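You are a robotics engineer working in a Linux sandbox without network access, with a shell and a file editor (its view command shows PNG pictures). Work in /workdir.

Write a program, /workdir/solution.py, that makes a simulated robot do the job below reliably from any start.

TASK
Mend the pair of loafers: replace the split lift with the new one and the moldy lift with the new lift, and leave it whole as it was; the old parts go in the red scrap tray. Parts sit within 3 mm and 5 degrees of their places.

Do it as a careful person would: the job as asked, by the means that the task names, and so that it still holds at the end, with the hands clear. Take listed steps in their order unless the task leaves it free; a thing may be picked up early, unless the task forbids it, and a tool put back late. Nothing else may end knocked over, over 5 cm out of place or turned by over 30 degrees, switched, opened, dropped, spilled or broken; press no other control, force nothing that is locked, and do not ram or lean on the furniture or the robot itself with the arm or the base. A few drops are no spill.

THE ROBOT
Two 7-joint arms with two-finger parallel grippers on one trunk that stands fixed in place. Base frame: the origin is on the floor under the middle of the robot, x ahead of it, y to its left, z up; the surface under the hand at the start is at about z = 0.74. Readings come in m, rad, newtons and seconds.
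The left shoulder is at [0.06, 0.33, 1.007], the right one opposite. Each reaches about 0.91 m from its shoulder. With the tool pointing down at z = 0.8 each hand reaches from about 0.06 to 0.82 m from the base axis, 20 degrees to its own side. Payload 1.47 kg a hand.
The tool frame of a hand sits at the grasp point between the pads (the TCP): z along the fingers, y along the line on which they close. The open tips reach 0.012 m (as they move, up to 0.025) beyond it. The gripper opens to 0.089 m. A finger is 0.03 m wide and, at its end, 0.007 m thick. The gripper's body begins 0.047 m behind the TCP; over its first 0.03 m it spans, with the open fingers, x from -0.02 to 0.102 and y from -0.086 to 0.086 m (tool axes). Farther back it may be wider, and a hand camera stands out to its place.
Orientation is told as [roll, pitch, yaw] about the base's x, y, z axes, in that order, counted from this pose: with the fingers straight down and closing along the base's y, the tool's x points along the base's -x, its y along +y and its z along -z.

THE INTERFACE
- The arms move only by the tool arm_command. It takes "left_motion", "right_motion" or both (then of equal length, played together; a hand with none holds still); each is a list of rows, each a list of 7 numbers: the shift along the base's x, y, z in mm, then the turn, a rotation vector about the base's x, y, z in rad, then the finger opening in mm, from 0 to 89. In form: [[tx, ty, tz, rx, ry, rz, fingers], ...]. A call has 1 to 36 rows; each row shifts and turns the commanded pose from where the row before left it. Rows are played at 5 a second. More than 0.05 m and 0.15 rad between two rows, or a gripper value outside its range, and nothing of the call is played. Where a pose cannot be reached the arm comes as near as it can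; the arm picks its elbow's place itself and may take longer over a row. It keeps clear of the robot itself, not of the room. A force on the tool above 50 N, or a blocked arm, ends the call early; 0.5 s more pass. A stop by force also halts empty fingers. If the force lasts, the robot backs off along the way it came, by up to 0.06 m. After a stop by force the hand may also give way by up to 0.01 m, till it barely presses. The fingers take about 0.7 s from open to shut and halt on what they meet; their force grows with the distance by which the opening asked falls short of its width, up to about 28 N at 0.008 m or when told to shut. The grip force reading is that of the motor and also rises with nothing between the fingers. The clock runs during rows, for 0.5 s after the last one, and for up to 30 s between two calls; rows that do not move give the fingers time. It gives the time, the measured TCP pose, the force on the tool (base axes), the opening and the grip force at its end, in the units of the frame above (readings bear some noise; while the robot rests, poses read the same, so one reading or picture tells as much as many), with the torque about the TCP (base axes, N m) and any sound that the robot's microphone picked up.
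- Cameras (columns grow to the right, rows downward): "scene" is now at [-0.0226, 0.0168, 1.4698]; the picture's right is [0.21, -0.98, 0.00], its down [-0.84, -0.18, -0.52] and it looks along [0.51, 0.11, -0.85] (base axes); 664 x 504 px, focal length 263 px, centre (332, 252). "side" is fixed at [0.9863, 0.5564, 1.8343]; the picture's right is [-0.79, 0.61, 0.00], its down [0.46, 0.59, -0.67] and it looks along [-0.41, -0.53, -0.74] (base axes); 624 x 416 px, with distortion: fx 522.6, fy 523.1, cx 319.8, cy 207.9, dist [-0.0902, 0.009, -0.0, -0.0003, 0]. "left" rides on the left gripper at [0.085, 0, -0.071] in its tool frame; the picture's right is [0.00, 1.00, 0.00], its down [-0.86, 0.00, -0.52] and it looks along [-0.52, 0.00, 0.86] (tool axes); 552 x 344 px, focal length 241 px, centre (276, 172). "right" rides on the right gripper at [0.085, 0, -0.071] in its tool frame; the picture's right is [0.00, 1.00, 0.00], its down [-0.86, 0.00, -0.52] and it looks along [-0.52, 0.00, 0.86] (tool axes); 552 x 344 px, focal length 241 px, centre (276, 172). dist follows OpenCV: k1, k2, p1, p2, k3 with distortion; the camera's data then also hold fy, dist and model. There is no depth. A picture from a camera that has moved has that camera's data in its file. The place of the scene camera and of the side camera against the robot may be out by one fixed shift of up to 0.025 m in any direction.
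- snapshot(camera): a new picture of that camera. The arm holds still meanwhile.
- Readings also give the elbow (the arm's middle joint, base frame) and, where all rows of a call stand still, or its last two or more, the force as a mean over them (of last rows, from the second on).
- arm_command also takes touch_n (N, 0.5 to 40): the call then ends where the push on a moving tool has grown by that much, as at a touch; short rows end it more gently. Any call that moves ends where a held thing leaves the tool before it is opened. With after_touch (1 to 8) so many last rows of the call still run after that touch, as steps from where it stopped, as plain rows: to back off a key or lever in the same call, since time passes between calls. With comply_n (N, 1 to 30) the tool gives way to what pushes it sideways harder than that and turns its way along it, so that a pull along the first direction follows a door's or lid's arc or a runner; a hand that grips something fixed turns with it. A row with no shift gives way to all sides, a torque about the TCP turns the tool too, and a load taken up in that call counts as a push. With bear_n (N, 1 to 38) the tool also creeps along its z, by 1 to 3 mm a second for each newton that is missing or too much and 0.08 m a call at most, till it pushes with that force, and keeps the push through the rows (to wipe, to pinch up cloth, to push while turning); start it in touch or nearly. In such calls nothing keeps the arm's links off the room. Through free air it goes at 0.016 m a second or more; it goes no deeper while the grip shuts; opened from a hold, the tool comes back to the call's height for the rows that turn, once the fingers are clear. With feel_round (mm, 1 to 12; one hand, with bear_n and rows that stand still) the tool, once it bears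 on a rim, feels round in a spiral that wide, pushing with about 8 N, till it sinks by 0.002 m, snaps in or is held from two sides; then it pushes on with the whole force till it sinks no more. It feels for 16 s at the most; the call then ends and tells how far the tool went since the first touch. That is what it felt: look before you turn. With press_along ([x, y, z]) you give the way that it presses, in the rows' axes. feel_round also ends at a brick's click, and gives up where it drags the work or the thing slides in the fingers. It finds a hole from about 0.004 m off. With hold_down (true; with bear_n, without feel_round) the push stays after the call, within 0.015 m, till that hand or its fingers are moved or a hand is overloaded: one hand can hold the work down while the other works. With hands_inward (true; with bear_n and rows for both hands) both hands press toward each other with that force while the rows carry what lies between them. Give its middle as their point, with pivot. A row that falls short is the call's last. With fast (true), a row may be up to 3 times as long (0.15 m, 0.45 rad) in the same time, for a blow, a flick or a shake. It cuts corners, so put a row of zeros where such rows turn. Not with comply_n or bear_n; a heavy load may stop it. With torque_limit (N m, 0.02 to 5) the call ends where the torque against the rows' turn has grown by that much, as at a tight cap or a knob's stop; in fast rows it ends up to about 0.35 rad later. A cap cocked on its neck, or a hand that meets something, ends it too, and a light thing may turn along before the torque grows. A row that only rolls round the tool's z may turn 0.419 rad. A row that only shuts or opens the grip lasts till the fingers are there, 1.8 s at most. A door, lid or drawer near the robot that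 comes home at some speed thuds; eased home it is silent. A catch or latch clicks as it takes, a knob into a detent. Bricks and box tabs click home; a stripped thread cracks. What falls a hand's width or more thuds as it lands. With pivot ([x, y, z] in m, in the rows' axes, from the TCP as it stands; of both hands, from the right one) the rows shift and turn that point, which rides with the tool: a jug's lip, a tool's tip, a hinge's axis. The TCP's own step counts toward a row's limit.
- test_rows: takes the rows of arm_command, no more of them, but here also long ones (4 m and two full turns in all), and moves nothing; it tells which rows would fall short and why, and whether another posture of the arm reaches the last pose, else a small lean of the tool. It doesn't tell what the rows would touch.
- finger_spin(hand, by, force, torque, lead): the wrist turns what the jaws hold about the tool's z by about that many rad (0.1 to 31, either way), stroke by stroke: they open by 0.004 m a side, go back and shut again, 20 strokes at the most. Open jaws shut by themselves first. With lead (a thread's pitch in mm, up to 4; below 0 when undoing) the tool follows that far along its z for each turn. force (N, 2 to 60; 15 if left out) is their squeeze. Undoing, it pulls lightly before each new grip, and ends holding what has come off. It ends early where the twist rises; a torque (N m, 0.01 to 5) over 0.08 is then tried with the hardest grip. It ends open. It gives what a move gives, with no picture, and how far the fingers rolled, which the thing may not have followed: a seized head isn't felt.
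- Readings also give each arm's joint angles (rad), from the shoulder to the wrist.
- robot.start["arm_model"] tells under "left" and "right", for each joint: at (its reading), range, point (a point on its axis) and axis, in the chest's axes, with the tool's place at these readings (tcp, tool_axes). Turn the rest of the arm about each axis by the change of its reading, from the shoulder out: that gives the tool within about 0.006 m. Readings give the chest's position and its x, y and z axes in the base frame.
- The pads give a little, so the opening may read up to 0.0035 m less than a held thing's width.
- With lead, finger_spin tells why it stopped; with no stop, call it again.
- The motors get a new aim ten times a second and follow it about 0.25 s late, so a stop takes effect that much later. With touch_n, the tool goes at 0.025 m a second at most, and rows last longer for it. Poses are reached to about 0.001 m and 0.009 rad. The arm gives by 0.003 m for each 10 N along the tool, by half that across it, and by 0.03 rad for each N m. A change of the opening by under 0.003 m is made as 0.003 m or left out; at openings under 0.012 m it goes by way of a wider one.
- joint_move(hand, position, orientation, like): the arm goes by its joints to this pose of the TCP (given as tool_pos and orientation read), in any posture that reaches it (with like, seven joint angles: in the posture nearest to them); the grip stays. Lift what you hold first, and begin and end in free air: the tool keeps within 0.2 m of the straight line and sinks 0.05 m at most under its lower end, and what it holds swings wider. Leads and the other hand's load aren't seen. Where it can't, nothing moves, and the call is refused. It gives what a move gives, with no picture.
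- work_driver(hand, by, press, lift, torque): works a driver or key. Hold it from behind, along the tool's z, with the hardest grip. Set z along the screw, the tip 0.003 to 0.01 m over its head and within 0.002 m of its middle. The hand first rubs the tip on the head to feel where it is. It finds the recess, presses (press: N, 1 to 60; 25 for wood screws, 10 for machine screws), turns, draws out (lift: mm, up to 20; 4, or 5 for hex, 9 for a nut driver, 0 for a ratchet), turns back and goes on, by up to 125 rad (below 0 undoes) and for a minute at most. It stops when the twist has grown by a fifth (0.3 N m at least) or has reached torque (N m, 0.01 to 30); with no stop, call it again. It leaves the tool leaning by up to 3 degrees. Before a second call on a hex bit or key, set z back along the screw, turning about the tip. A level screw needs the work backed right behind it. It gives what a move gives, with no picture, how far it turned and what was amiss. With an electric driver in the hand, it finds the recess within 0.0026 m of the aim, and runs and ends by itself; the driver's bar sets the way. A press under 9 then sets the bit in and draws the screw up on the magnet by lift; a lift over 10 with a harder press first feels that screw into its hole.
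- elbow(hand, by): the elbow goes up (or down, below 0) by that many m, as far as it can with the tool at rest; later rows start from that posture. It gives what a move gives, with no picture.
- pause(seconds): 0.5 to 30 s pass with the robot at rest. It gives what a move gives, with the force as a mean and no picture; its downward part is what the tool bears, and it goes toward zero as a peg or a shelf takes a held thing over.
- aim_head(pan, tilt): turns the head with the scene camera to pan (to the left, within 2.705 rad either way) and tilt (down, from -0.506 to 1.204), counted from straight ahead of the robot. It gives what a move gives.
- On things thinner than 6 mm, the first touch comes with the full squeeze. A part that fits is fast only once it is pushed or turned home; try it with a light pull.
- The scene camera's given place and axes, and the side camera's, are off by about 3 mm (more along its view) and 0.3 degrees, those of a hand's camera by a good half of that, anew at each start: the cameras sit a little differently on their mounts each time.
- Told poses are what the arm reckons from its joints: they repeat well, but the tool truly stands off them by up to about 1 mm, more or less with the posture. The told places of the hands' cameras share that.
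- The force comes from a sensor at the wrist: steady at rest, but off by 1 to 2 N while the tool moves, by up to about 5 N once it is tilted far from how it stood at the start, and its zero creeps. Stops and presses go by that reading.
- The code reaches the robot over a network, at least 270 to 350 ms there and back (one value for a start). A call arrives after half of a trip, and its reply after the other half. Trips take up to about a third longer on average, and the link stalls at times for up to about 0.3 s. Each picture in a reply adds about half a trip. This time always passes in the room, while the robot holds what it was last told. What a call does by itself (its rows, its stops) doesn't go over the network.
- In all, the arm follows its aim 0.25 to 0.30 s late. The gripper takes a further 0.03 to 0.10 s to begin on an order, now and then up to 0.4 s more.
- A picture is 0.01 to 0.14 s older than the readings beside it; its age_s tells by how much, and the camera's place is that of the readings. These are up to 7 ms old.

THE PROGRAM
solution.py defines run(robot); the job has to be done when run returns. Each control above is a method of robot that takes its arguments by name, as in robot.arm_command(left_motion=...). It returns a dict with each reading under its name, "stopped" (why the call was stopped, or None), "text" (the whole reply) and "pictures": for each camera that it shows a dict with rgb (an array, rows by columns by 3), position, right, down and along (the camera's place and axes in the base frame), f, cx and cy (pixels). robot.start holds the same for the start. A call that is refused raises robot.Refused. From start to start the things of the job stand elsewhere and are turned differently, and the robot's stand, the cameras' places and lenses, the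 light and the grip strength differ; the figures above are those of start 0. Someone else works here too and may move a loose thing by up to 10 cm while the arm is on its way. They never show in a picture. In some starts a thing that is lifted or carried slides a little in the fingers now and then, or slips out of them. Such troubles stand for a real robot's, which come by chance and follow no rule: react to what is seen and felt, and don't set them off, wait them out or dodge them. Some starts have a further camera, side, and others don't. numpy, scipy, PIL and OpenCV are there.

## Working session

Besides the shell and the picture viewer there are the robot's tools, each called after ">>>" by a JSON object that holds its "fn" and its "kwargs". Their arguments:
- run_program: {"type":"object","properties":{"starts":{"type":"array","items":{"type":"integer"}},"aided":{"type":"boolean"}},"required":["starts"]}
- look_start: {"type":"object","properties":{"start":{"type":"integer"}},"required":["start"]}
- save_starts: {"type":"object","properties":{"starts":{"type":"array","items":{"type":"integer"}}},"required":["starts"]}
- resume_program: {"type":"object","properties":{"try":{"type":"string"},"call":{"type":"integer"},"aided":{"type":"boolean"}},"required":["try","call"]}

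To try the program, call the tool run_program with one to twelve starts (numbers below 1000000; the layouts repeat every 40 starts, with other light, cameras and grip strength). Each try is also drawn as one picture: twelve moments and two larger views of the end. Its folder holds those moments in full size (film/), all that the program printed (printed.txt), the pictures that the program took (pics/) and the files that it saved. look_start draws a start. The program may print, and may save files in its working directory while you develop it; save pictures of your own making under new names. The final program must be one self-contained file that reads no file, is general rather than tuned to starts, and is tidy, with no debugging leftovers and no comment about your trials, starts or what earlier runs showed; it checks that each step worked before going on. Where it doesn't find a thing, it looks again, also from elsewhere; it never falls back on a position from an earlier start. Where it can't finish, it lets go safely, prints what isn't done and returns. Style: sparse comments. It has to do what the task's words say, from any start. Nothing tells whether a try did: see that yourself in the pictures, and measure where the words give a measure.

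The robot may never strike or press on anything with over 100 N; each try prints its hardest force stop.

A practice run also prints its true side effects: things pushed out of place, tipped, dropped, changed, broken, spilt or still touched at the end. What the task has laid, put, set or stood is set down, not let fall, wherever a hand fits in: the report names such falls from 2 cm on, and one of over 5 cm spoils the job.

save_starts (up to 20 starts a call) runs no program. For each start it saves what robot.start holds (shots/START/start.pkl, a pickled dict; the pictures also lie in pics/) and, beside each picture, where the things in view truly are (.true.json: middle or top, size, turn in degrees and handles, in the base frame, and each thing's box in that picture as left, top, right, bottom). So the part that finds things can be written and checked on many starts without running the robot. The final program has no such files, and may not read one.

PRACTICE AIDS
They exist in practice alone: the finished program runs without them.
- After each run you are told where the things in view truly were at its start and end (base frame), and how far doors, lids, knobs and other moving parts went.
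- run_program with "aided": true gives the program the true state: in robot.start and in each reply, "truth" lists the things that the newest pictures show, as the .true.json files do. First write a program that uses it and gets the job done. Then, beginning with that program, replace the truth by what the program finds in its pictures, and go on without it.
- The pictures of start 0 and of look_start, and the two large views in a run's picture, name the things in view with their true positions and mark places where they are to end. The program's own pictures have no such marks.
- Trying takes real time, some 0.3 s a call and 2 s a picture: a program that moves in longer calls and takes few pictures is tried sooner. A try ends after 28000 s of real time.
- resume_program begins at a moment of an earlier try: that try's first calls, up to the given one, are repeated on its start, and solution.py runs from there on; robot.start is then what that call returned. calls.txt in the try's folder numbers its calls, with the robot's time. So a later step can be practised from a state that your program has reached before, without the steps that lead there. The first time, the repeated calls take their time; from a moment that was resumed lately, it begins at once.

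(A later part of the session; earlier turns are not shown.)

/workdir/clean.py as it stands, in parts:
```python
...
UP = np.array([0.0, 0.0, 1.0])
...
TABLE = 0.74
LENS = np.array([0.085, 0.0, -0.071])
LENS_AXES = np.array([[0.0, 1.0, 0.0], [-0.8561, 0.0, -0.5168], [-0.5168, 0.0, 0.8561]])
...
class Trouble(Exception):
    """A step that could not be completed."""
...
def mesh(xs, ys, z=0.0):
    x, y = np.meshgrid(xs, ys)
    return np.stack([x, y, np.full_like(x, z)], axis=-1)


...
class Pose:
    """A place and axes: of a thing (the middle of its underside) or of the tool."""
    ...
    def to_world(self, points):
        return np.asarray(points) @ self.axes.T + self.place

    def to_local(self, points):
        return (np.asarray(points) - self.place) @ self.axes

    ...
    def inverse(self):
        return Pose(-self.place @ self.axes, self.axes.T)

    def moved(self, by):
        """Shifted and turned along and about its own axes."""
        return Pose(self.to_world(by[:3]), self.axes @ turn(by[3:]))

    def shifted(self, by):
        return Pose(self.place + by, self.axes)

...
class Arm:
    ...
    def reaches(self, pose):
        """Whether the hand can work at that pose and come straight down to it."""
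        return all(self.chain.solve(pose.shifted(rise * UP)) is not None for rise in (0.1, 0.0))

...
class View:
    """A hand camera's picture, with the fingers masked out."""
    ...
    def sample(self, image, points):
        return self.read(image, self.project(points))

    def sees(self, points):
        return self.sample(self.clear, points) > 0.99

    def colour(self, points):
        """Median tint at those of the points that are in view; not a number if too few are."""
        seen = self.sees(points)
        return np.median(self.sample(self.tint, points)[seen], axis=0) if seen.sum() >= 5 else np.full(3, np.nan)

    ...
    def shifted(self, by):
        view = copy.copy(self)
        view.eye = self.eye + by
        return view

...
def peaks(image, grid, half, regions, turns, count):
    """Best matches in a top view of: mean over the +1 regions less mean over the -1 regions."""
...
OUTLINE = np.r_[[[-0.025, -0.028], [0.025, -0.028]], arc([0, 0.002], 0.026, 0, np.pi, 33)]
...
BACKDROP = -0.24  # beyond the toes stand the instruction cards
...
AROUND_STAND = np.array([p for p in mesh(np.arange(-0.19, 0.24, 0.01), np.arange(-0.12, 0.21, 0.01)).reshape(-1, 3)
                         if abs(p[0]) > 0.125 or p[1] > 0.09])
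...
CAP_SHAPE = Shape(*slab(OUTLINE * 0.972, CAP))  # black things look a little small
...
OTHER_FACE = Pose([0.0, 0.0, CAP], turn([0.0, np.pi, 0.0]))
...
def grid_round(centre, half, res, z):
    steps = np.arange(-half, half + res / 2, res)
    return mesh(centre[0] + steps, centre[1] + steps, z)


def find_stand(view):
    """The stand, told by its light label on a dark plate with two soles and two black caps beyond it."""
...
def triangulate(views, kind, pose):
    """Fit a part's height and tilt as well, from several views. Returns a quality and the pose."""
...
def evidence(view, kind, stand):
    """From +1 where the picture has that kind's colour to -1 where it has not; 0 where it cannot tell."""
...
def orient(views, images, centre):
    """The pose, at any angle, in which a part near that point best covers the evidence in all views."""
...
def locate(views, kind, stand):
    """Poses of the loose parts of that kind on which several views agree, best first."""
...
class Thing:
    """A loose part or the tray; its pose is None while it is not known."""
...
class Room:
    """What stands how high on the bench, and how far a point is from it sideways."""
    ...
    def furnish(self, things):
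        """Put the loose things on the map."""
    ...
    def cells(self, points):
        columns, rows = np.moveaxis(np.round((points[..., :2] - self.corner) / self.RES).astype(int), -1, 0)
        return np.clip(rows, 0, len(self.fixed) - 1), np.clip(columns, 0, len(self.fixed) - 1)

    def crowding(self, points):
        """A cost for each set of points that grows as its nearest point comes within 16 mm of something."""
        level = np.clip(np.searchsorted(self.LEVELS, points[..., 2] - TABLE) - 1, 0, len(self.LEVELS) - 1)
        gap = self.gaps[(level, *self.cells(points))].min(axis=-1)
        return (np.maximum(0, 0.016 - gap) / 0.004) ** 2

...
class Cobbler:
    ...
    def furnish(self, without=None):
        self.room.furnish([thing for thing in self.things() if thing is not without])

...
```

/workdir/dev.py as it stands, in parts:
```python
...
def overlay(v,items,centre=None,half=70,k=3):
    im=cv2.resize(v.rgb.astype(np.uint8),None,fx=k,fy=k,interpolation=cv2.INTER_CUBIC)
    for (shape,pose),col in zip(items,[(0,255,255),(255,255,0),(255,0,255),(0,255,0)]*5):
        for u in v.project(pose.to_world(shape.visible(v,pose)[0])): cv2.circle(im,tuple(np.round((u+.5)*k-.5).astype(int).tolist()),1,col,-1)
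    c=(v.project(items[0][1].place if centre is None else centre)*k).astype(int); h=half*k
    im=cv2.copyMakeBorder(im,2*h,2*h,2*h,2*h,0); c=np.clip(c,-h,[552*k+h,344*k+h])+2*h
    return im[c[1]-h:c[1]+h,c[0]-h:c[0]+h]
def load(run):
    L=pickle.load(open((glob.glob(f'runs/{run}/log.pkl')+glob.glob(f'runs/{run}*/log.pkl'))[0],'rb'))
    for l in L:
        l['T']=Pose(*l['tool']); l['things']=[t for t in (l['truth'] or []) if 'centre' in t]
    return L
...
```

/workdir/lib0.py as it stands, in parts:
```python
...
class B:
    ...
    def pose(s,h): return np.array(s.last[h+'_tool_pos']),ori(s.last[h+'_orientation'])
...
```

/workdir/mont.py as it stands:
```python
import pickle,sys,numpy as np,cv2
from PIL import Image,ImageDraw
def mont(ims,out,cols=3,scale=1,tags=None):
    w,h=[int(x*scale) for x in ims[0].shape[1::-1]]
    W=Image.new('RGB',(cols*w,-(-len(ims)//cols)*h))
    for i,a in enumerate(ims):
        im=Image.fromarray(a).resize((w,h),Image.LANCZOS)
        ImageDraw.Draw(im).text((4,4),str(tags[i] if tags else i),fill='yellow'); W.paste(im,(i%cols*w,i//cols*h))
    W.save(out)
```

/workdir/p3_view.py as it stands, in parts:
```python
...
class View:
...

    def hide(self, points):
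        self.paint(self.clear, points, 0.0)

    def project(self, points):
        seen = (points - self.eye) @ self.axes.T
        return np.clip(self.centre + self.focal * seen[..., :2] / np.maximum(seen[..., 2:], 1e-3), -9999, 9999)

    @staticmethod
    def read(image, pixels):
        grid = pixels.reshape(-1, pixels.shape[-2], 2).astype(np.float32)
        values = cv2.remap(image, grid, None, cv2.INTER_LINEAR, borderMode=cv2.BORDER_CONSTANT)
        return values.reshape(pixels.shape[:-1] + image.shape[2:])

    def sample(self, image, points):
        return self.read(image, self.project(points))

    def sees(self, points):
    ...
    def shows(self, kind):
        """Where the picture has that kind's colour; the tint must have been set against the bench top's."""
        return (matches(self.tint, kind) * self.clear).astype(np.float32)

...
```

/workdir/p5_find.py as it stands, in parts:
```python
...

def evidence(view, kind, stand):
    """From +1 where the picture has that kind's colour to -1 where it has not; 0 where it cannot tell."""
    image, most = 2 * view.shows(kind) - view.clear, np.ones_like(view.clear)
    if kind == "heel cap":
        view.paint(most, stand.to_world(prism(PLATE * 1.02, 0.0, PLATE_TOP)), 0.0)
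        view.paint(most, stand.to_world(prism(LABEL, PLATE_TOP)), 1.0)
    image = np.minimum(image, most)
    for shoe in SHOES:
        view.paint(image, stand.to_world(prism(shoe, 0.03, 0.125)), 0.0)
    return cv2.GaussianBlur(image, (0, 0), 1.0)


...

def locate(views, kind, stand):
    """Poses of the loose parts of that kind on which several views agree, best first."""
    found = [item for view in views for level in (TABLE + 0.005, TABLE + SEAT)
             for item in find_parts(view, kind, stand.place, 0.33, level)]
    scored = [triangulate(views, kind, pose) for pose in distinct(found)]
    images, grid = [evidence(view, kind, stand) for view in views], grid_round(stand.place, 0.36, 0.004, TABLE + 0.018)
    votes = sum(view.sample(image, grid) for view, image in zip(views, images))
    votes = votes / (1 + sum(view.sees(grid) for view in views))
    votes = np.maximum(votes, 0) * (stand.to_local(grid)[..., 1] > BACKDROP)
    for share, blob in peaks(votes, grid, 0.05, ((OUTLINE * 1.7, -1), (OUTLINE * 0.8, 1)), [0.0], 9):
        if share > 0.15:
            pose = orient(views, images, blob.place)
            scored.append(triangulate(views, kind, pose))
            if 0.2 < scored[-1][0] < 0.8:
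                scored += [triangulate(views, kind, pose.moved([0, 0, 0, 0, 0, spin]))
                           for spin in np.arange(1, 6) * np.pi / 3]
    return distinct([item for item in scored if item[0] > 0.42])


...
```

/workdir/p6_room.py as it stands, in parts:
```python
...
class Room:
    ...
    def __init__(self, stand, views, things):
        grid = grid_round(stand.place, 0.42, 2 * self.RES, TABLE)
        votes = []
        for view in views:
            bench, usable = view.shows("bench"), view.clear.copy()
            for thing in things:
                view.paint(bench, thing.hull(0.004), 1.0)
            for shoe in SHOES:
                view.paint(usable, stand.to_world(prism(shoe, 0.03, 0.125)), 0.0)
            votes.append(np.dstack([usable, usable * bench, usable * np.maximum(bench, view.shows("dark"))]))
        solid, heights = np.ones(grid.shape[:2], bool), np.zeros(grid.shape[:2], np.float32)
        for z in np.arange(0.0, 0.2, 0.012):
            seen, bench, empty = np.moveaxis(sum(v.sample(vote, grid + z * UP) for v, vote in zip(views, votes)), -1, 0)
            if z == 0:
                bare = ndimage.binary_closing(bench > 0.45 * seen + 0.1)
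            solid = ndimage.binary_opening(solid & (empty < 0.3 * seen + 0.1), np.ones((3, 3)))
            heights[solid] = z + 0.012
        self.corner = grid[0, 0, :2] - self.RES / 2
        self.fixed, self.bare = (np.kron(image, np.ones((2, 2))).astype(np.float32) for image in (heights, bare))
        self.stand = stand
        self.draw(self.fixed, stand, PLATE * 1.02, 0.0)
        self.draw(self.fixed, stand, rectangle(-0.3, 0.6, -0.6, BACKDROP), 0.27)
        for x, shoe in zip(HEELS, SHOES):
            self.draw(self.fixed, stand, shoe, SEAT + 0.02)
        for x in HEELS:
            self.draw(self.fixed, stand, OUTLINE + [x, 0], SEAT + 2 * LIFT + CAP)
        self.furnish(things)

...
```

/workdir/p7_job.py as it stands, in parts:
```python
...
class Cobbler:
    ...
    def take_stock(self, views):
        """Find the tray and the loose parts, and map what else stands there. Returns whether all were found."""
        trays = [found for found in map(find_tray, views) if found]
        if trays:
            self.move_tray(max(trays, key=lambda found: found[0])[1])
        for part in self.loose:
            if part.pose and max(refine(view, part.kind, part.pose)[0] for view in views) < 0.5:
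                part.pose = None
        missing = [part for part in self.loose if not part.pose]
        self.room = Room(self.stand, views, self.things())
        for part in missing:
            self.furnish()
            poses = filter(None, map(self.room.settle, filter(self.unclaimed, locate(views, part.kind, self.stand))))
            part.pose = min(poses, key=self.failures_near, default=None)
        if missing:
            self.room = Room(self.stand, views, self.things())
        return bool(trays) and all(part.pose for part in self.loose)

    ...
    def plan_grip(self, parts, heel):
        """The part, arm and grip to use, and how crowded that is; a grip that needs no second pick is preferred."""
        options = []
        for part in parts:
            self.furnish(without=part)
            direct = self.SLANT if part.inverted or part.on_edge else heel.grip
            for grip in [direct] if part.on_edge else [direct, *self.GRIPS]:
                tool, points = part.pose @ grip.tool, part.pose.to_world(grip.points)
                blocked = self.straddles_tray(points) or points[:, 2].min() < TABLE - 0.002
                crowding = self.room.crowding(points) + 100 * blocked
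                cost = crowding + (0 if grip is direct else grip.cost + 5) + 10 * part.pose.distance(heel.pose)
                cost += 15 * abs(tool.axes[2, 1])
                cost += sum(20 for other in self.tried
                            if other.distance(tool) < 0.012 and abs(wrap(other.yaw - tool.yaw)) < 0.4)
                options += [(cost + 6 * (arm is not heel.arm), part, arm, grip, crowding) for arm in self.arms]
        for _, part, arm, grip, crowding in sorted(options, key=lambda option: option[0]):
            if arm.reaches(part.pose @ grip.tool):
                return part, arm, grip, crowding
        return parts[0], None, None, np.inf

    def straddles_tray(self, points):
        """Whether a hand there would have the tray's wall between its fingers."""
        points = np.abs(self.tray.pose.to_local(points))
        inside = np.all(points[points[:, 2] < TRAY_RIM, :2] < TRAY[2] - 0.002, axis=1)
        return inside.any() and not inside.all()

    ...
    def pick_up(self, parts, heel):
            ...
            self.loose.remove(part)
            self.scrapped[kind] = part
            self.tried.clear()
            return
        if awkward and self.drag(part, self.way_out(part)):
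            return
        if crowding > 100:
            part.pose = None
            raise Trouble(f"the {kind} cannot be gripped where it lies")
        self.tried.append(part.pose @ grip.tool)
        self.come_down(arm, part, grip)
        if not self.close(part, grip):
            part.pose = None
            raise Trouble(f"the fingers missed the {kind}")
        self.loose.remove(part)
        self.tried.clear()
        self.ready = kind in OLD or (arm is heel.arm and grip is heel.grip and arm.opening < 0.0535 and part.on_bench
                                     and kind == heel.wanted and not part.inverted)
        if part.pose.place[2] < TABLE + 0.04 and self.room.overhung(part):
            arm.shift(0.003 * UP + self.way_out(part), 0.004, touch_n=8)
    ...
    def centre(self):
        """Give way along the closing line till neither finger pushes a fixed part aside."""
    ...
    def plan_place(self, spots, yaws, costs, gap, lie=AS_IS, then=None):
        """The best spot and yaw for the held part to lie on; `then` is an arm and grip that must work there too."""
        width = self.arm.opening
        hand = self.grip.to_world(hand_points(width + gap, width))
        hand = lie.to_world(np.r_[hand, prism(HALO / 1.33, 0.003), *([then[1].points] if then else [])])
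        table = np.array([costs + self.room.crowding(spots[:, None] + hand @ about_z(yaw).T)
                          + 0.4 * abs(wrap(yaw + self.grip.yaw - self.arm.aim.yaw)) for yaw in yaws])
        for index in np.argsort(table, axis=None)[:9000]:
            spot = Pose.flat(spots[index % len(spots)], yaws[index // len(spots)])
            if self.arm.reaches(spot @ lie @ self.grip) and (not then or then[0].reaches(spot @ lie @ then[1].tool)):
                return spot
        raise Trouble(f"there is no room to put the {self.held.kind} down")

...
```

```bash
cd /workdir && ls runs | tail -5 && cat runs/033_start754/printed.txt && grep -v '^ ' runs/033_start754/trace.txt | cut -c1-170 | head -80; cat dev.py
```

```text
032_start750
032_start752
032_start754
032_start758
033_start754
Both loafers are mended and the old lifts are in the tray.
find_heels() -> None  [t28 pic7]
take_off(HP(0.6275,-0.1357,0.8380;-0.4)) -> None  [t68 pic10]
park(HP(0.6275,-0.1357,0.8380;-0.4)) -> None  [t84 pic11]
take_off(HP(0.6276,-0.1368,0.8380;-0.4)) -> None  [t98 pic13]
park(HP(0.6276,-0.1368,0.8380;-0.4)) -> None  [t114 pic14]
take_off(HP(0.6277,-0.1368,0.8380;-0.4)) -> None  [t131 pic16]
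scrap() -> None  [t150 pic18]
pick_up((new lift@P(0.6842,-0.0241,0.7400;165.8),new lift@P(0.7681,-0.1655,0.7400;176.8)),HP(0.6277,-0.1368,0.8380;-0.4)) -> None  [t168 pic21]
park(HP(0.6277,-0.1368,0.8380;-0.4)) -> None  [t181 pic22]
pick_up((new lift@P(0.7681,-0.1655,0.7400;176.8),new lift@P(0.6912,-0.0280,0.7400;-166.1)),HP(0.6277,-0.1368,0.8380;-0.4)) -> None  [t204 pic25]
put_on(HP(0.6277,-0.1368,0.8380;-0.4)) -> None  [t220 pic27]
pick_up((brown lift@P(0.6502,0.0546,0.7400;-0.1)),HP(0.6277,-0.1368,0.8380;-0.4)) -> None  [t242 pic30]
put_on(HP(0.6277,-0.1368,0.8380;-0.4)) -> None  [t255 pic32]
pick_up((heel cap@P(0.6024,-0.0107,0.7400;-0.6)),HP(0.6277,-0.1368,0.8380;-0.4)) -> None  [t278 pic35]
put_on(HP(0.6277,-0.1368,0.8380;-0.4)) -> None  [t291 pic37]
press(HP(0.6277,-0.1368,0.8380;-0.4)) -> None  [t304 pic37]
take_off(HP(0.4918,-0.1367,0.8380;-0.4)) -> None  [t330 pic39]
park(HP(0.4918,-0.1367,0.8380;-0.4)) -> None  [t346 pic40]
take_off(HP(0.4917,-0.1383,0.8380;-0.4)) -> None  [t360 pic42]
park(HP(0.4917,-0.1383,0.8380;-0.4)) -> None  [t381 pic43]
take_off(HP(0.4918,-0.1387,0.8380;-0.4)) -> None  [t402 pic45]
scrap() -> None  [t420 pic47]
pick_up((new lift@P(0.7435,-0.1426,0.7400;176.7)),HP(0.4918,-0.1387,0.8380;-0.4)) -> None  [t466 pic54]
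pick_up((new lift@P(0.7434,-0.1430,0.7400;176.6)),HP(0.4918,-0.1387,0.8380;-0.4)) -> None  [t502 pic57]
park(HP(0.4918,-0.1387,0.8380;-0.4)) -> None  [t518 pic58]
pick_up((new lift@P(0.6514,0.0543,0.7400;-172.8)),HP(0.4918,-0.1387,0.8380;-0.4)) -> None  [t545 pic61]
put_on(HP(0.4918,-0.1387,0.8380;-0.4)) -> None  [t562 pic63]
pick_up((brown lift@P(0.3868,-0.1222,0.7400;60.0)),HP(0.4918,-0.1387,0.8380;-0.4)) -> None  [t588 pic66]
put_on(HP(0.4918,-0.1387,0.8380;-0.4)) -> None  [t607 pic68]
pick_up((heel cap@P(0.5869,-0.0031,0.7400;1.9)),HP(0.4918,-0.1387,0.8380;-0.4)) -> None  [t630 pic71]
put_on(HP(0.4918,-0.1387,0.8380;-0.4)) -> None  [t643 pic73]
press(HP(0.4918,-0.1387,0.8380;-0.4)) -> None  [t657 pic73]
import pickle,json,glob,time,sys
from mont import *
for f in sorted(glob.glob('p[0-9]_*.py')): exec(compile(open(f).read(),f,'exec'))
def start_views(d):
    out={}
    for h in HANDS:
        out[h]=View(d['pictures'][h],Pose(d[h+'_tool_pos'],Rotation.from_euler('xyz',d[h+'_orientation']).as_matrix()@FINGERS_DOWN),LENS,.089)
    return out
def shot(s):
    d=pickle.load(open(f'shots/{s}/start.pkl','rb')); th={}
    for f in glob.glob(f'shots/{s}/pics/*.true.json'):
        for t in json.load(open(f))['things']:
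            if 'centre' in t: th[(t['name'],tuple(t['centre']))]=t
    return d,list(th.values())
def tpose(t): return Pose.flat([*t['centre'][:2],t['foot_top_z'][0]],np.radians(t['yaw']+180))
def tstand(th):
    p=tpose([t for t in th if t['name']=='moldy lift'][0]); p.place=p.to_world([.068,0,0]); p.place[2]=.74; return p
def survey(s):
    f=sorted(glob.glob(f'runs/00[678]_start{s}/survey.pkl'))[-1]; d=pickle.load(open(f,'rb'))
    return [View(p,Pose(*t),LENS,.089) for p,t,_ in d['views'][1:]],None
SURV=[0,3,4,5,9,12,13,17,23,24,26]
def overlay(v,items,centre=None,half=70,k=3):
    im=cv2.resize(v.rgb.astype(np.uint8),None,fx=k,fy=k,interpolation=cv2.INTER_CUBIC)
    for (shape,pose),col in zip(items,[(0,255,255),(255,255,0),(255,0,255),(0,255,0)]*5):
        for u in v.project(pose.to_world(shape.visible(v,pose)[0])): cv2.circle(im,tuple(np.round((u+.5)*k-.5).astype(int).tolist()),1,col,-1)
    c=(v.project(items[0][1].place if centre is None else centre)*k).astype(int); h=half*k
    im=cv2.copyMakeBorder(im,2*h,2*h,2*h,2*h,0); c=np.clip(c,-h,[552*k+h,344*k+h])+2*h
    return im[c[1]-h:c[1]+h,c[0]-h:c[0]+h]
def load(run):
    L=pickle.load(open((glob.glob(f'runs/{run}/log.pkl')+glob.glob(f'runs/{run}*/log.pkl'))[0],'rb'))
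    for l in L:
        l['T']=Pose(*l['tool']); l['things']=[t for t in (l['truth'] or []) if 'centre' in t]
    return L
def lview(l,lens=True):
    p=dict(l['pic']); p['rgb']=cv2.imdecode(p['rgb'],1); v=View(p,l['T'],l['lens'] if lens and np.ndim(l['lens']) else LENS,l['opening'])
    if l['tint'] is not None: v.tint-=l['tint']
    return v
def nearest(l):
    c=l['T'].to_world([0,0,.02]); return min(l['things'],key=lambda t:np.linalg.norm((np.array(t['centre'])-c)*[1,1,.3])) if l['things'] else None
def tkind(t): return t['name'].replace('black ','')
```

```bash
cd /workdir && for n in 396 401 405 414 418 422 427 441; do cat runs/032_start754/pics/${n}_left.json; echo; done; ls runs/032_start754/pics | grep -v json | awk -F_ '$1>=386 && $1<=445' | tr '\n' ' '; grep -l -i "inverted\|ON_EDGE" -r runs/*/trace.txt | head; grep -h "holes\|got it\|cap back" runs/019*/printed.txt
```

```text
{"position": [0.3574, -0.0053, 0.8649], "right": [0.9797, -0.2004, -0.0006], "down": [-0.1711, -0.8376, 0.5189], "along": [-0.1045, -0.5082, -0.8548], "f": 241.4, "cx": 276.0, "cy": 172.0, "age_s": 0.133}
{"position": [0.3561, -0.0056, 0.835], "right": [0.9814, -0.1922, -0.0002], "down": [-0.1641, -0.8383, 0.52], "along": [-0.1001, -0.5102, -0.8542], "f": 241.4, "cx": 276.0, "cy": 172.0, "age_s": 0.137}
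{"position": [0.3901, -0.009, 0.9149], "right": [0.97, -0.2434, 0.0011], "down": [-0.2088, -0.8297, 0.5176], "along": [-0.1251, -0.5023, -0.8557], "f": 241.4, "cx": 276.0, "cy": 172.0, "age_s": 0.116}
{"position": [0.3741, -0.0725, 0.9561], "right": [-0.9644, 0.2643, 0.0011], "down": [0.2364, 0.8648, -0.443], "along": [-0.1181, -0.427, -0.8965], "f": 241.4, "cx": 276.0, "cy": 172.0, "age_s": 0.132}
{"position": [0.3742, -0.0724, 0.9062], "right": [-0.9719, 0.2357, 0.0009], "down": [0.2108, 0.8711, -0.4435], "along": [-0.1053, -0.4307, -0.8964], "f": 241.4, "cx": 276.0, "cy": 172.0, "age_s": 0.128}
{"position": [0.3751, -0.0734, 0.8764], "right": [-0.9644, 0.2644, 0.0011], "down": [0.2366, 0.8647, -0.4431], "along": [-0.1181, -0.4271, -0.8965], "f": 241.4, "cx": 276.0, "cy": 172.0, "age_s": 0.116}
{"position": [0.295, -0.2041, 0.8663], "right": [-0.8618, 0.5072, 0.0071], "down": [0.2307, 0.3796, 0.896], "along": [0.4517, 0.7738, -0.4441], "f": 241.4, "cx": 276.0, "cy": 172.0, "age_s": 0.141}
{"position": [0.3672, -0.2, 1.1287], "right": [-0.0014, -1.0, 0.0012], "down": [-0.9957, 0.0015, 0.093], "along": [-0.093, -0.0011, -0.9957], "f": 241.4, "cx": 276.0, "cy": 172.0, "age_s": 0.137}
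388_left.png 393_left.png 396_left.png 401_left.png 405_left.png 414_left.png 418_left.png 422_left.png 427_left.png 441_left.png 443_left.png 445_left.png cap back on: True
got it: True drags 1
got it: True drags 1
cap back on: True
got it: True drags 1
got it: False drags 0
cap back on: True
got it: True drags 2
got it: False drags 0
```

```bash
cd /workdir && cat > rep.py <<'E'
from dev import *
from PIL import Image
def pview(run,n,opening,tint=None):
    f=glob.glob(f'runs/{run}/pics/{n:03d}_[lr]*.json')[0]; j=json.load(open(f))
    j['rgb']=np.array(Image.open(f.replace('.json','.png')).convert('RGB'))
    A=np.array([j['right'],j['down'],j['along']]); R=Rotation.from_matrix(A.T@LENS_AXES).as_matrix()
    T=Pose(np.array(j['position'])-R@LENS,R); v=View(j,T,LENS,opening); v.T=T
    if tint is not None: v.tint-=tint
    return v
E
cat > r754.py <<'E'
from rep import *
R='032_start754'
v0=pview(R,5,.089); S=find_stand(v0); print(S.place,S.yaw); tint=v0.colour(S.to_world(AROUND_STAND))
old=[pview(R,n,.067,tint) for n in (331,333,335,337,339,341,344)]
new=[pview(R,n,0.0,tint) for n in (441,443,445,447,449,451,453,456,458,460,462,464,466)]
if __name__=='__main__':
    T=pview(R,427,.05).T; print('hover',T.place,np.degrees(T.yaw),T.lean)
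    for V in (new[:7],new):
        print('locate',[(p.place,p.tilt) for p in locate(V,'heel cap',S)])
        images=[evidence(v,'heel cap',S) for v in V]; grid=grid_round(S.place,.36,.004,TABLE+.018)
        votes=sum(v.sample(im,grid) for v,im in zip(V,images))/(1+sum(v.sees(grid) for v in V)); votes=np.maximum(votes,0)*(S.to_local(grid)[...,1]>BACKDROP)
        for share,blob in peaks(votes,grid,.05,((OUTLINE*1.7,-1),(OUTLINE*.8,1)),[0.],14): print('  blob',round(share,2),blob.place.round(3))
        p=orient(V,images,np.array([.358,-.074,.758])); print('orient',p.to_world(.005*UP).round(4),p.axes.round(2).tolist(),triangulate(V,'heel cap',p)[0])
        cv2.imwrite(f'/tmp/votes{len(V)}.png',cv2.resize((255*np.clip(votes,0,1)).astype(np.uint8),None,fx=3,fy=3)[::-1])
    ims=[overlay(v,[(CAP_SHAPE,p)],half=40,k=4) for v in new if v.sees(p.place[None]).all()]
    Image.fromarray(np.concatenate([np.concatenate((ims+[0*ims[0]]*4)[i:i+4],1) for i in range(0,len(ims),4)],0)).save('/tmp/o754.png')
E
time python r754.py
```

```text
[ 0.55696621 -0.14145828  0.74      ] -0.00539147527472504
hover [ 0.35062242 -0.10938442  0.85211882] 59.52376681655677 -0.5674941334215189
locate [(array([ 0.62837732, -0.1390183 ,  0.8570984 ]), np.float64(0.23219456294730398))]
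  blob 0.46 [ 0.217 -0.353  0.758]
  blob 0.41 [0.217 0.199 0.758]
  blob 0.38 [0.897 0.131 0.758]
  blob 0.3 [0.581 0.131 0.758]
  blob 0.29 [0.457 0.131 0.758]
  blob 0.29 [0.501 0.131 0.758]
  blob 0.28 [0.897 0.195 0.758]
  blob 0.27 [ 0.309 -0.137  0.758]
  blob 0.26 [0.393 0.131 0.758]
  blob 0.26 [0.217 0.147 0.758]
  blob 0.25 [ 0.217 -0.013  0.758]
  blob 0.25 [ 0.305 -0.233  0.758]
  blob 0.25 [0.217 0.075 0.758]
  blob 0.25 [ 0.217 -0.101  0.758]
orient [ 0.3487 -0.0739  0.7669] [[0.13, 0.84, 0.53], [-0.65, -0.33, 0.68], [0.75, -0.44, 0.5]] 0.20825967817224067
locate [(array([ 0.62570379, -0.14055171,  0.85708683]), np.float64(0.042201154233384365))]
  blob 0.5 [ 0.217 -0.353  0.758]
  blob 0.45 [0.897 0.127 0.758]
  blob 0.43 [0.217 0.199 0.758]
  blob 0.35 [0.897 0.199 0.758]
  blob 0.31 [0.593 0.131 0.758]
  blob 0.3 [0.501 0.131 0.758]
  blob 0.29 [ 0.309 -0.229  0.758]
  blob 0.29 [ 0.217 -0.293  0.758]
  blob 0.28 [ 0.309 -0.145  0.758]
  blob 0.27 [ 0.309 -0.005  0.758]
  blob 0.27 [0.393 0.131 0.758]
  blob 0.27 [0.217 0.119 0.758]
  blob 0.27 [0.781 0.127 0.758]
  blob 0.27 [0.809 0.127 0.758]
orient [ 0.3398 -0.0792  0.7643] [[0.01, 0.97, 0.24], [-1.0, 0.02, -0.06], [-0.06, -0.24, 0.97]] 0.2958336985069533
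real	0m36.952s
user	0m41.924s
sys	0m1.741s
```

View /tmp/o754.png

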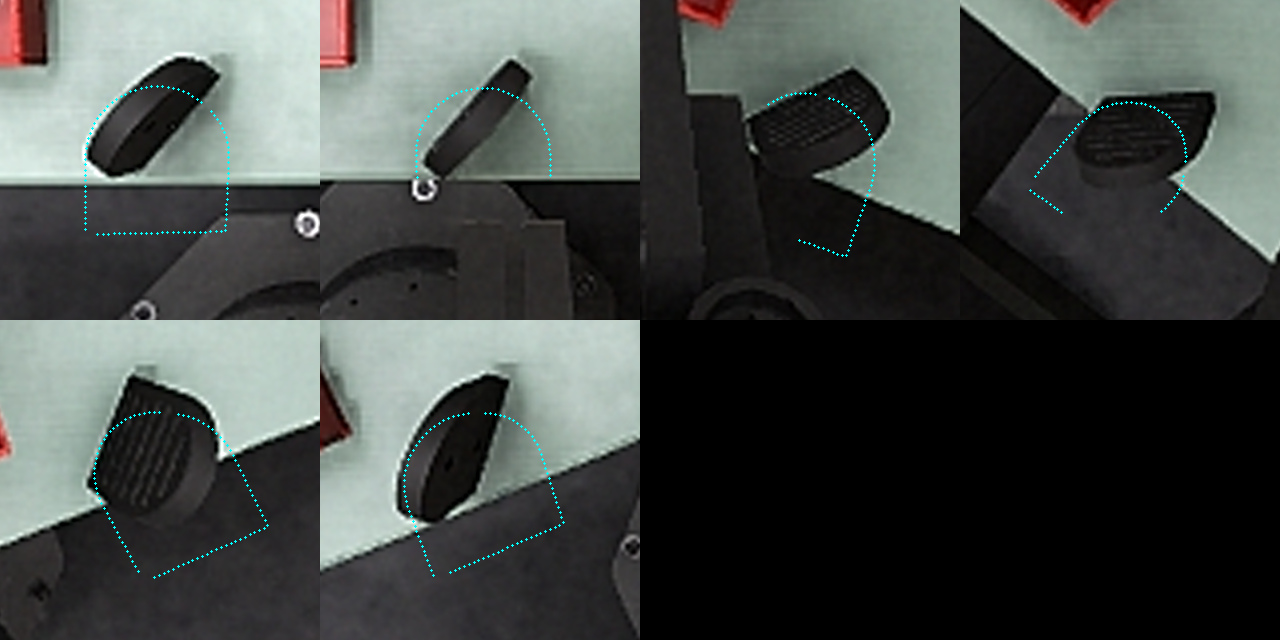

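```bash
cd /workdir && cat > r754b.py <<'E'
from r754 import *
tray=Thing('tray',max([f for f in map(find_tray,old) if f],key=lambda f:f[0])[1])
things=[tray]+[Thing(k,locate(old,k,S)[0]) for k in ('new lift','brown lift')]
room=Room(S,old,things); room.furnish([tray])
T=pview(R,427,.05).T.shifted(-.08*UP); SL=Cobbler.SLANT
inv=T@SL.tool.inverse(); print('cap as held',inv.place,inv.axes.round(2))
cap=Thing('heel cap',inv@OTHER_FACE); print('on_edge',cap.on_edge,cap.pose.tilt, cap.pose.to_world([0,0,.005]))
pts=cap.pose.to_world(SL.points); print('crowding',room.crowding(pts),pts[:,2].min())
c=np.array([room.crowding(p[None]) for p in pts]); i=np.argsort(-c)[:6]; print(np.c_[pts[i],c[i]].round(3))
tool=cap.pose@SL.tool; print(tool.place,np.degrees(tool.yaw),tool.lean)
im=np.dstack([room.fixed*1500,room.bare*90,room.ground*8000]).clip(0,255).astype(np.uint8)
for p in pts: im[room.cells(p)]=(255,255,0)
Image.fromarray(im[::-1]).resize((1100,1100),0).save('/tmp/room754.png')
pickle.dump((room,tray),open('/tmp/room754.pkl','wb'))
E
python r754b.py
```

```text
[ 0.55696621 -0.14145828  0.74      ] -0.00539147527472504
cap as held [ 0.36422435 -0.08620982  0.76753821] [[ 0.86  0.01 -0.51]
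 [-0.51 -0.   -0.86]
 [-0.01  1.    0.  ]]
on_edge True 1.5674942160668774 [ 0.36168856 -0.09051905  0.76755472]
crowding 1.0000002 0.7469627111425294
[[ 0.418  0.049  0.757  1.   ]
 [ 0.383 -0.105  0.763  0.   ]
 [ 0.39  -0.109  0.763  0.   ]
 [ 0.387 -0.107  0.763  0.   ]
 [ 0.397 -0.113  0.763  0.   ]
 [ 0.39  -0.094  0.755  0.   ]]
[ 0.37282453 -0.07166035  0.77197426] -120.47623318344323 -0.5740985201682745
```

View /tmp/room754.png

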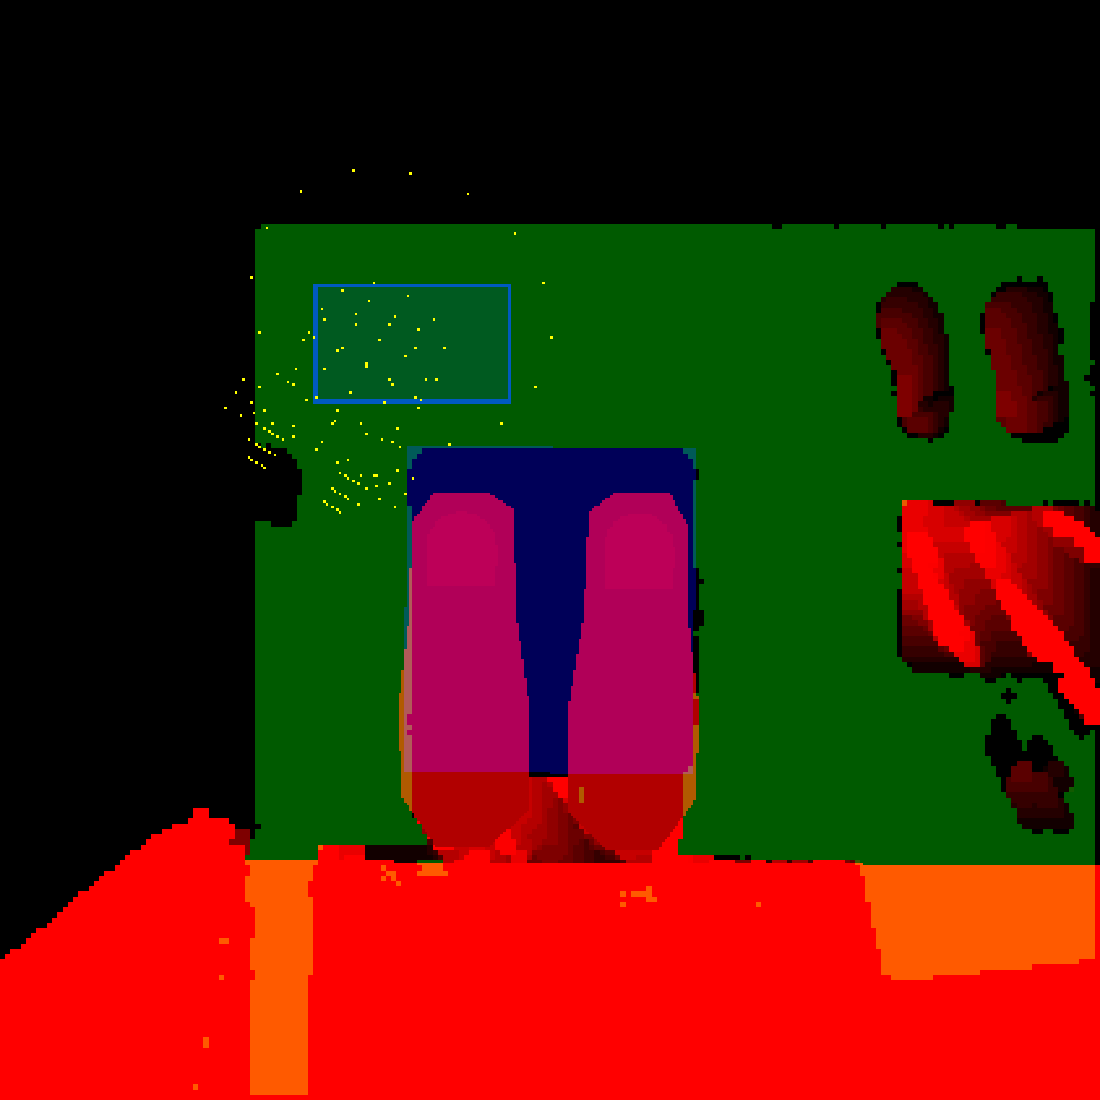

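```bash
cd /workdir && python - <<'E'
import re
def sub(f,a,b):
    s=open(f).read(); assert s.count(a)==1,(f,a,s.count(a)); open(f,'w').write(s.replace(a,b))
sub('p3_view.py','''    @staticmethod
    def read(''','''    def ground(self):
        """Where each pixel's ray meets the level of the bench top."""
        rows, columns = self.clear.shape
        rays = (mesh(np.arange(columns) - self.centre[0], np.arange(rows) - self.centre[1], self.focal)) @ self.axes
        return self.eye + rays * (TABLE - self.eye[2]) / np.minimum(rays[..., 2:], -1.0)

    @staticmethod
    def read(''')
sub('p3_view.py','rays = (mesh(np.arange(columns) - self.centre[0], np.arange(rows) - self.centre[1], self.focal)) @','rays = mesh(np.arange(columns) - self.centre[0], np.arange(rows) - self.centre[1], self.focal) @')
sub('p5_find.py','''def evidence(view, kind, stand):
    """From +1 where the picture has that kind's colour to -1 where it has not; 0 where it cannot tell."""
    image, most = 2 * view.shows(kind) - view.clear, np.ones_like(view.clear)
    if kind == "heel cap":
''','''def evidence(view, kind, room):
    """From +1 where the picture has that kind's colour to -1 where it has not; 0 where it cannot tell."""
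    image, most, stand = 2 * view.shows(kind) - view.clear, np.ones_like(view.clear), room.stand
    if kind == "heel cap":  # the stand's plate and the floor are as dark as a cap
        most = room.extent[room.cells(view.ground())]
''')
sub('p5_find.py','''def locate(views, kind, stand):
    """Poses of the loose parts of that kind on which several views agree, best first."""
''','''def locate(views, kind, room):
    """Poses of the loose parts of that kind on which several views agree, best first."""
    stand = room.stand
''')
sub('p5_find.py','[evidence(view, kind, stand) for view in views], grid_round','[evidence(view, kind, room) for view in views], grid_round')
sub('p6_room.py','''        self.stand = stand
''','''        self.stand, self.extent = stand, np.zeros_like(self.bare)
        patches = cv2.findNonZero(cv2.morphologyEx(self.bare, cv2.MORPH_OPEN, np.ones((15, 15))))
        if patches is not None:
            cv2.fillConvexPoly(self.extent, cv2.convexHull(patches), 1.0)
''')
sub('p7_job.py','locate(views, part.kind, self.stand)','locate(views, part.kind, self.room)')
sub('p7_job.py','''            for grip in [direct] if part.on_edge else [direct, *self.GRIPS]:''','''            for grip in [direct, self.COUNTER_SLANT] if part.on_edge else [direct, *self.GRIPS]:''')
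sub('p7_job.py','''            raise Trouble(f"the {kind} cannot be gripped where it lies")
''','''            raise Trouble(f"the {kind} cannot be gripped where it lies")
        if grip is self.COUNTER_SLANT:
            part.pose, grip = part.pose @ OTHER_FACE, self.SLANT
''')
sub('p7_job.py','''            if self.arm.reaches(spot @ lie @ self.grip) and (not then or then[0].reaches(spot @ lie @ then[1].tool)):
                return spot
''','''            if then and self.straddles_tray((spot @ lie).to_world(then[1].points)):
                continue
            if self.arm.reaches(spot @ lie @ self.grip) and (not then or then[0].reaches(spot @ lie @ then[1].tool)):
                return spot
''')
E
cat > r754c.py <<'E'
from r754 import *
tray=Thing('tray',max([f for f in map(find_tray,old) if f],key=lambda f:f[0])[1])
for V in (new[:7],new):
    room=Room(S,V,[tray]); t=time.time()
    print('locate',[(p.to_world(.005*UP).round(4),round(p.tilt,2),round(p.axes[2,1],2)) for p in locate(V,'heel cap',room)],time.time()-t)
    images=[evidence(v,'heel cap',room) for v in V]; grid=grid_round(S.place,.36,.004,TABLE+.018)
    votes=sum(v.sample(im,grid) for v,im in zip(V,images))/(1+sum(v.sees(grid) for v in V)); votes=np.maximum(votes,0)*(S.to_local(grid)[...,1]>BACKDROP)
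    for share,blob in peaks(votes,grid,.05,((OUTLINE*1.7,-1),(OUTLINE*.8,1)),[0.],14): print('  blob',round(share,2),blob.place.round(3))
    p=orient(V,images,np.array([.358,-.074,.758])); q,p2=triangulate(V,'heel cap',p); print('orient',p.to_world(.005*UP).round(4),p.axes.round(2).tolist(),q,p2.to_world(.005*UP).round(4),p2.axes.round(2).tolist())
    for k in range(1,6):
        q,p3=triangulate(V,'heel cap',p.moved([0,0,0,0,0,k*np.pi/3])); print(k,round(q,2),p3.to_world(.005*UP).round(4),p3.axes[2].round(2))
ims=[overlay(v,[(CAP_SHAPE,p),(CAP_SHAPE,p2)],half=40,k=4) for v in new if v.sees(p.place[None]).all()]
Image.fromarray(np.concatenate([np.concatenate((ims+[0*ims[0]]*4)[i:i+4],1) for i in range(0,len(ims),4)],0)).save('/tmp/o754.png')
E
python r754c.py; ls *.py
```

```text
[ 0.55696621 -0.14145828  0.74      ] -0.00539147527472504
locate [(array([ 0.3555, -0.0754,  0.7646]), np.float64(1.55), np.float64(-0.03)), (array([ 0.6293, -0.1383,  0.862 ]), np.float64(0.23), np.float64(-0.16))] 6.726605653762817
  blob 0.37 [ 0.357 -0.073  0.758]
orient [ 0.355  -0.0768  0.7643] [[-0.77, -0.06, 0.64], [0.64, -0.08, 0.76], [0.0, 1.0, 0.1]] 0.7730301189217271 [ 0.3563 -0.0755  0.7649] [[-0.75, -0.05, 0.66], [0.66, -0.0, 0.75], [-0.03, 1.0, 0.03]]
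1 0.43 [ 0.3552 -0.075   0.7663] [1.   0.08 0.05]
2 0.46 [ 0.3564 -0.0765  0.7637] [ 0.91 -0.4   0.01]
3 0.47 [ 0.3569 -0.0772  0.7633] [ 0.06 -1.    0.  ]
4 0.35 [ 0.3538 -0.0753  0.7608] [-0.98 -0.17  0.1 ]
5 0.61 [ 0.3555 -0.0755  0.7648] [-0.99  0.14  0.03]
locate [(array([ 0.6258, -0.1404,  0.8621]), np.float64(0.04), np.float64(-0.04)), (array([ 0.356 , -0.0768,  0.767 ]), np.float64(1.57), np.float64(1.0))] 16.60932230949402
  blob 0.42 [ 0.357 -0.073  0.758]
orient [ 0.3556 -0.0765  0.7673] [[-0.77, -0.02, 0.63], [0.63, -0.02, 0.77], [-0.0, 1.0, 0.03]] 0.7869527138072816 [ 0.3559 -0.0768  0.7669] [[-0.75, -0.01, 0.66], [0.66, 0.01, 0.75], [-0.01, 1.0, -0.0]]
1 0.49 [ 0.3561 -0.0758  0.7696] [0.98 0.2  0.02]
2 0.48 [ 0.3565 -0.0767  0.7654] [ 0.84 -0.54  0.01]
3 0.5 [ 0.3557 -0.0763  0.7654] [ 0.34 -0.94  0.01]
4 0.54 [ 0.3545 -0.0748  0.7676] [-1.   -0.04  0.02]
5 0.59 [ 0.3549 -0.0752  0.7671] [-1.    0.08  0.02]
awk.py
awk2.py
bench.py
clean.py
cover.py
dbg.py
dev.py
drops.py
e.py
e_full.py
ed.py
ev.py
falls.py
geo.py
inject.py
lib0.py
mkbench.py
mont.py
ori.py
p1_base.py
p2_arm.py
p3_view.py
p4_fit.py
p5_find.py
p6_room.py
p7_job.py
r754.py
r754b.py
r754c.py
rep.py
showbad.py
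solution.py
summ.py
t.py
tests.py
tints.py
```

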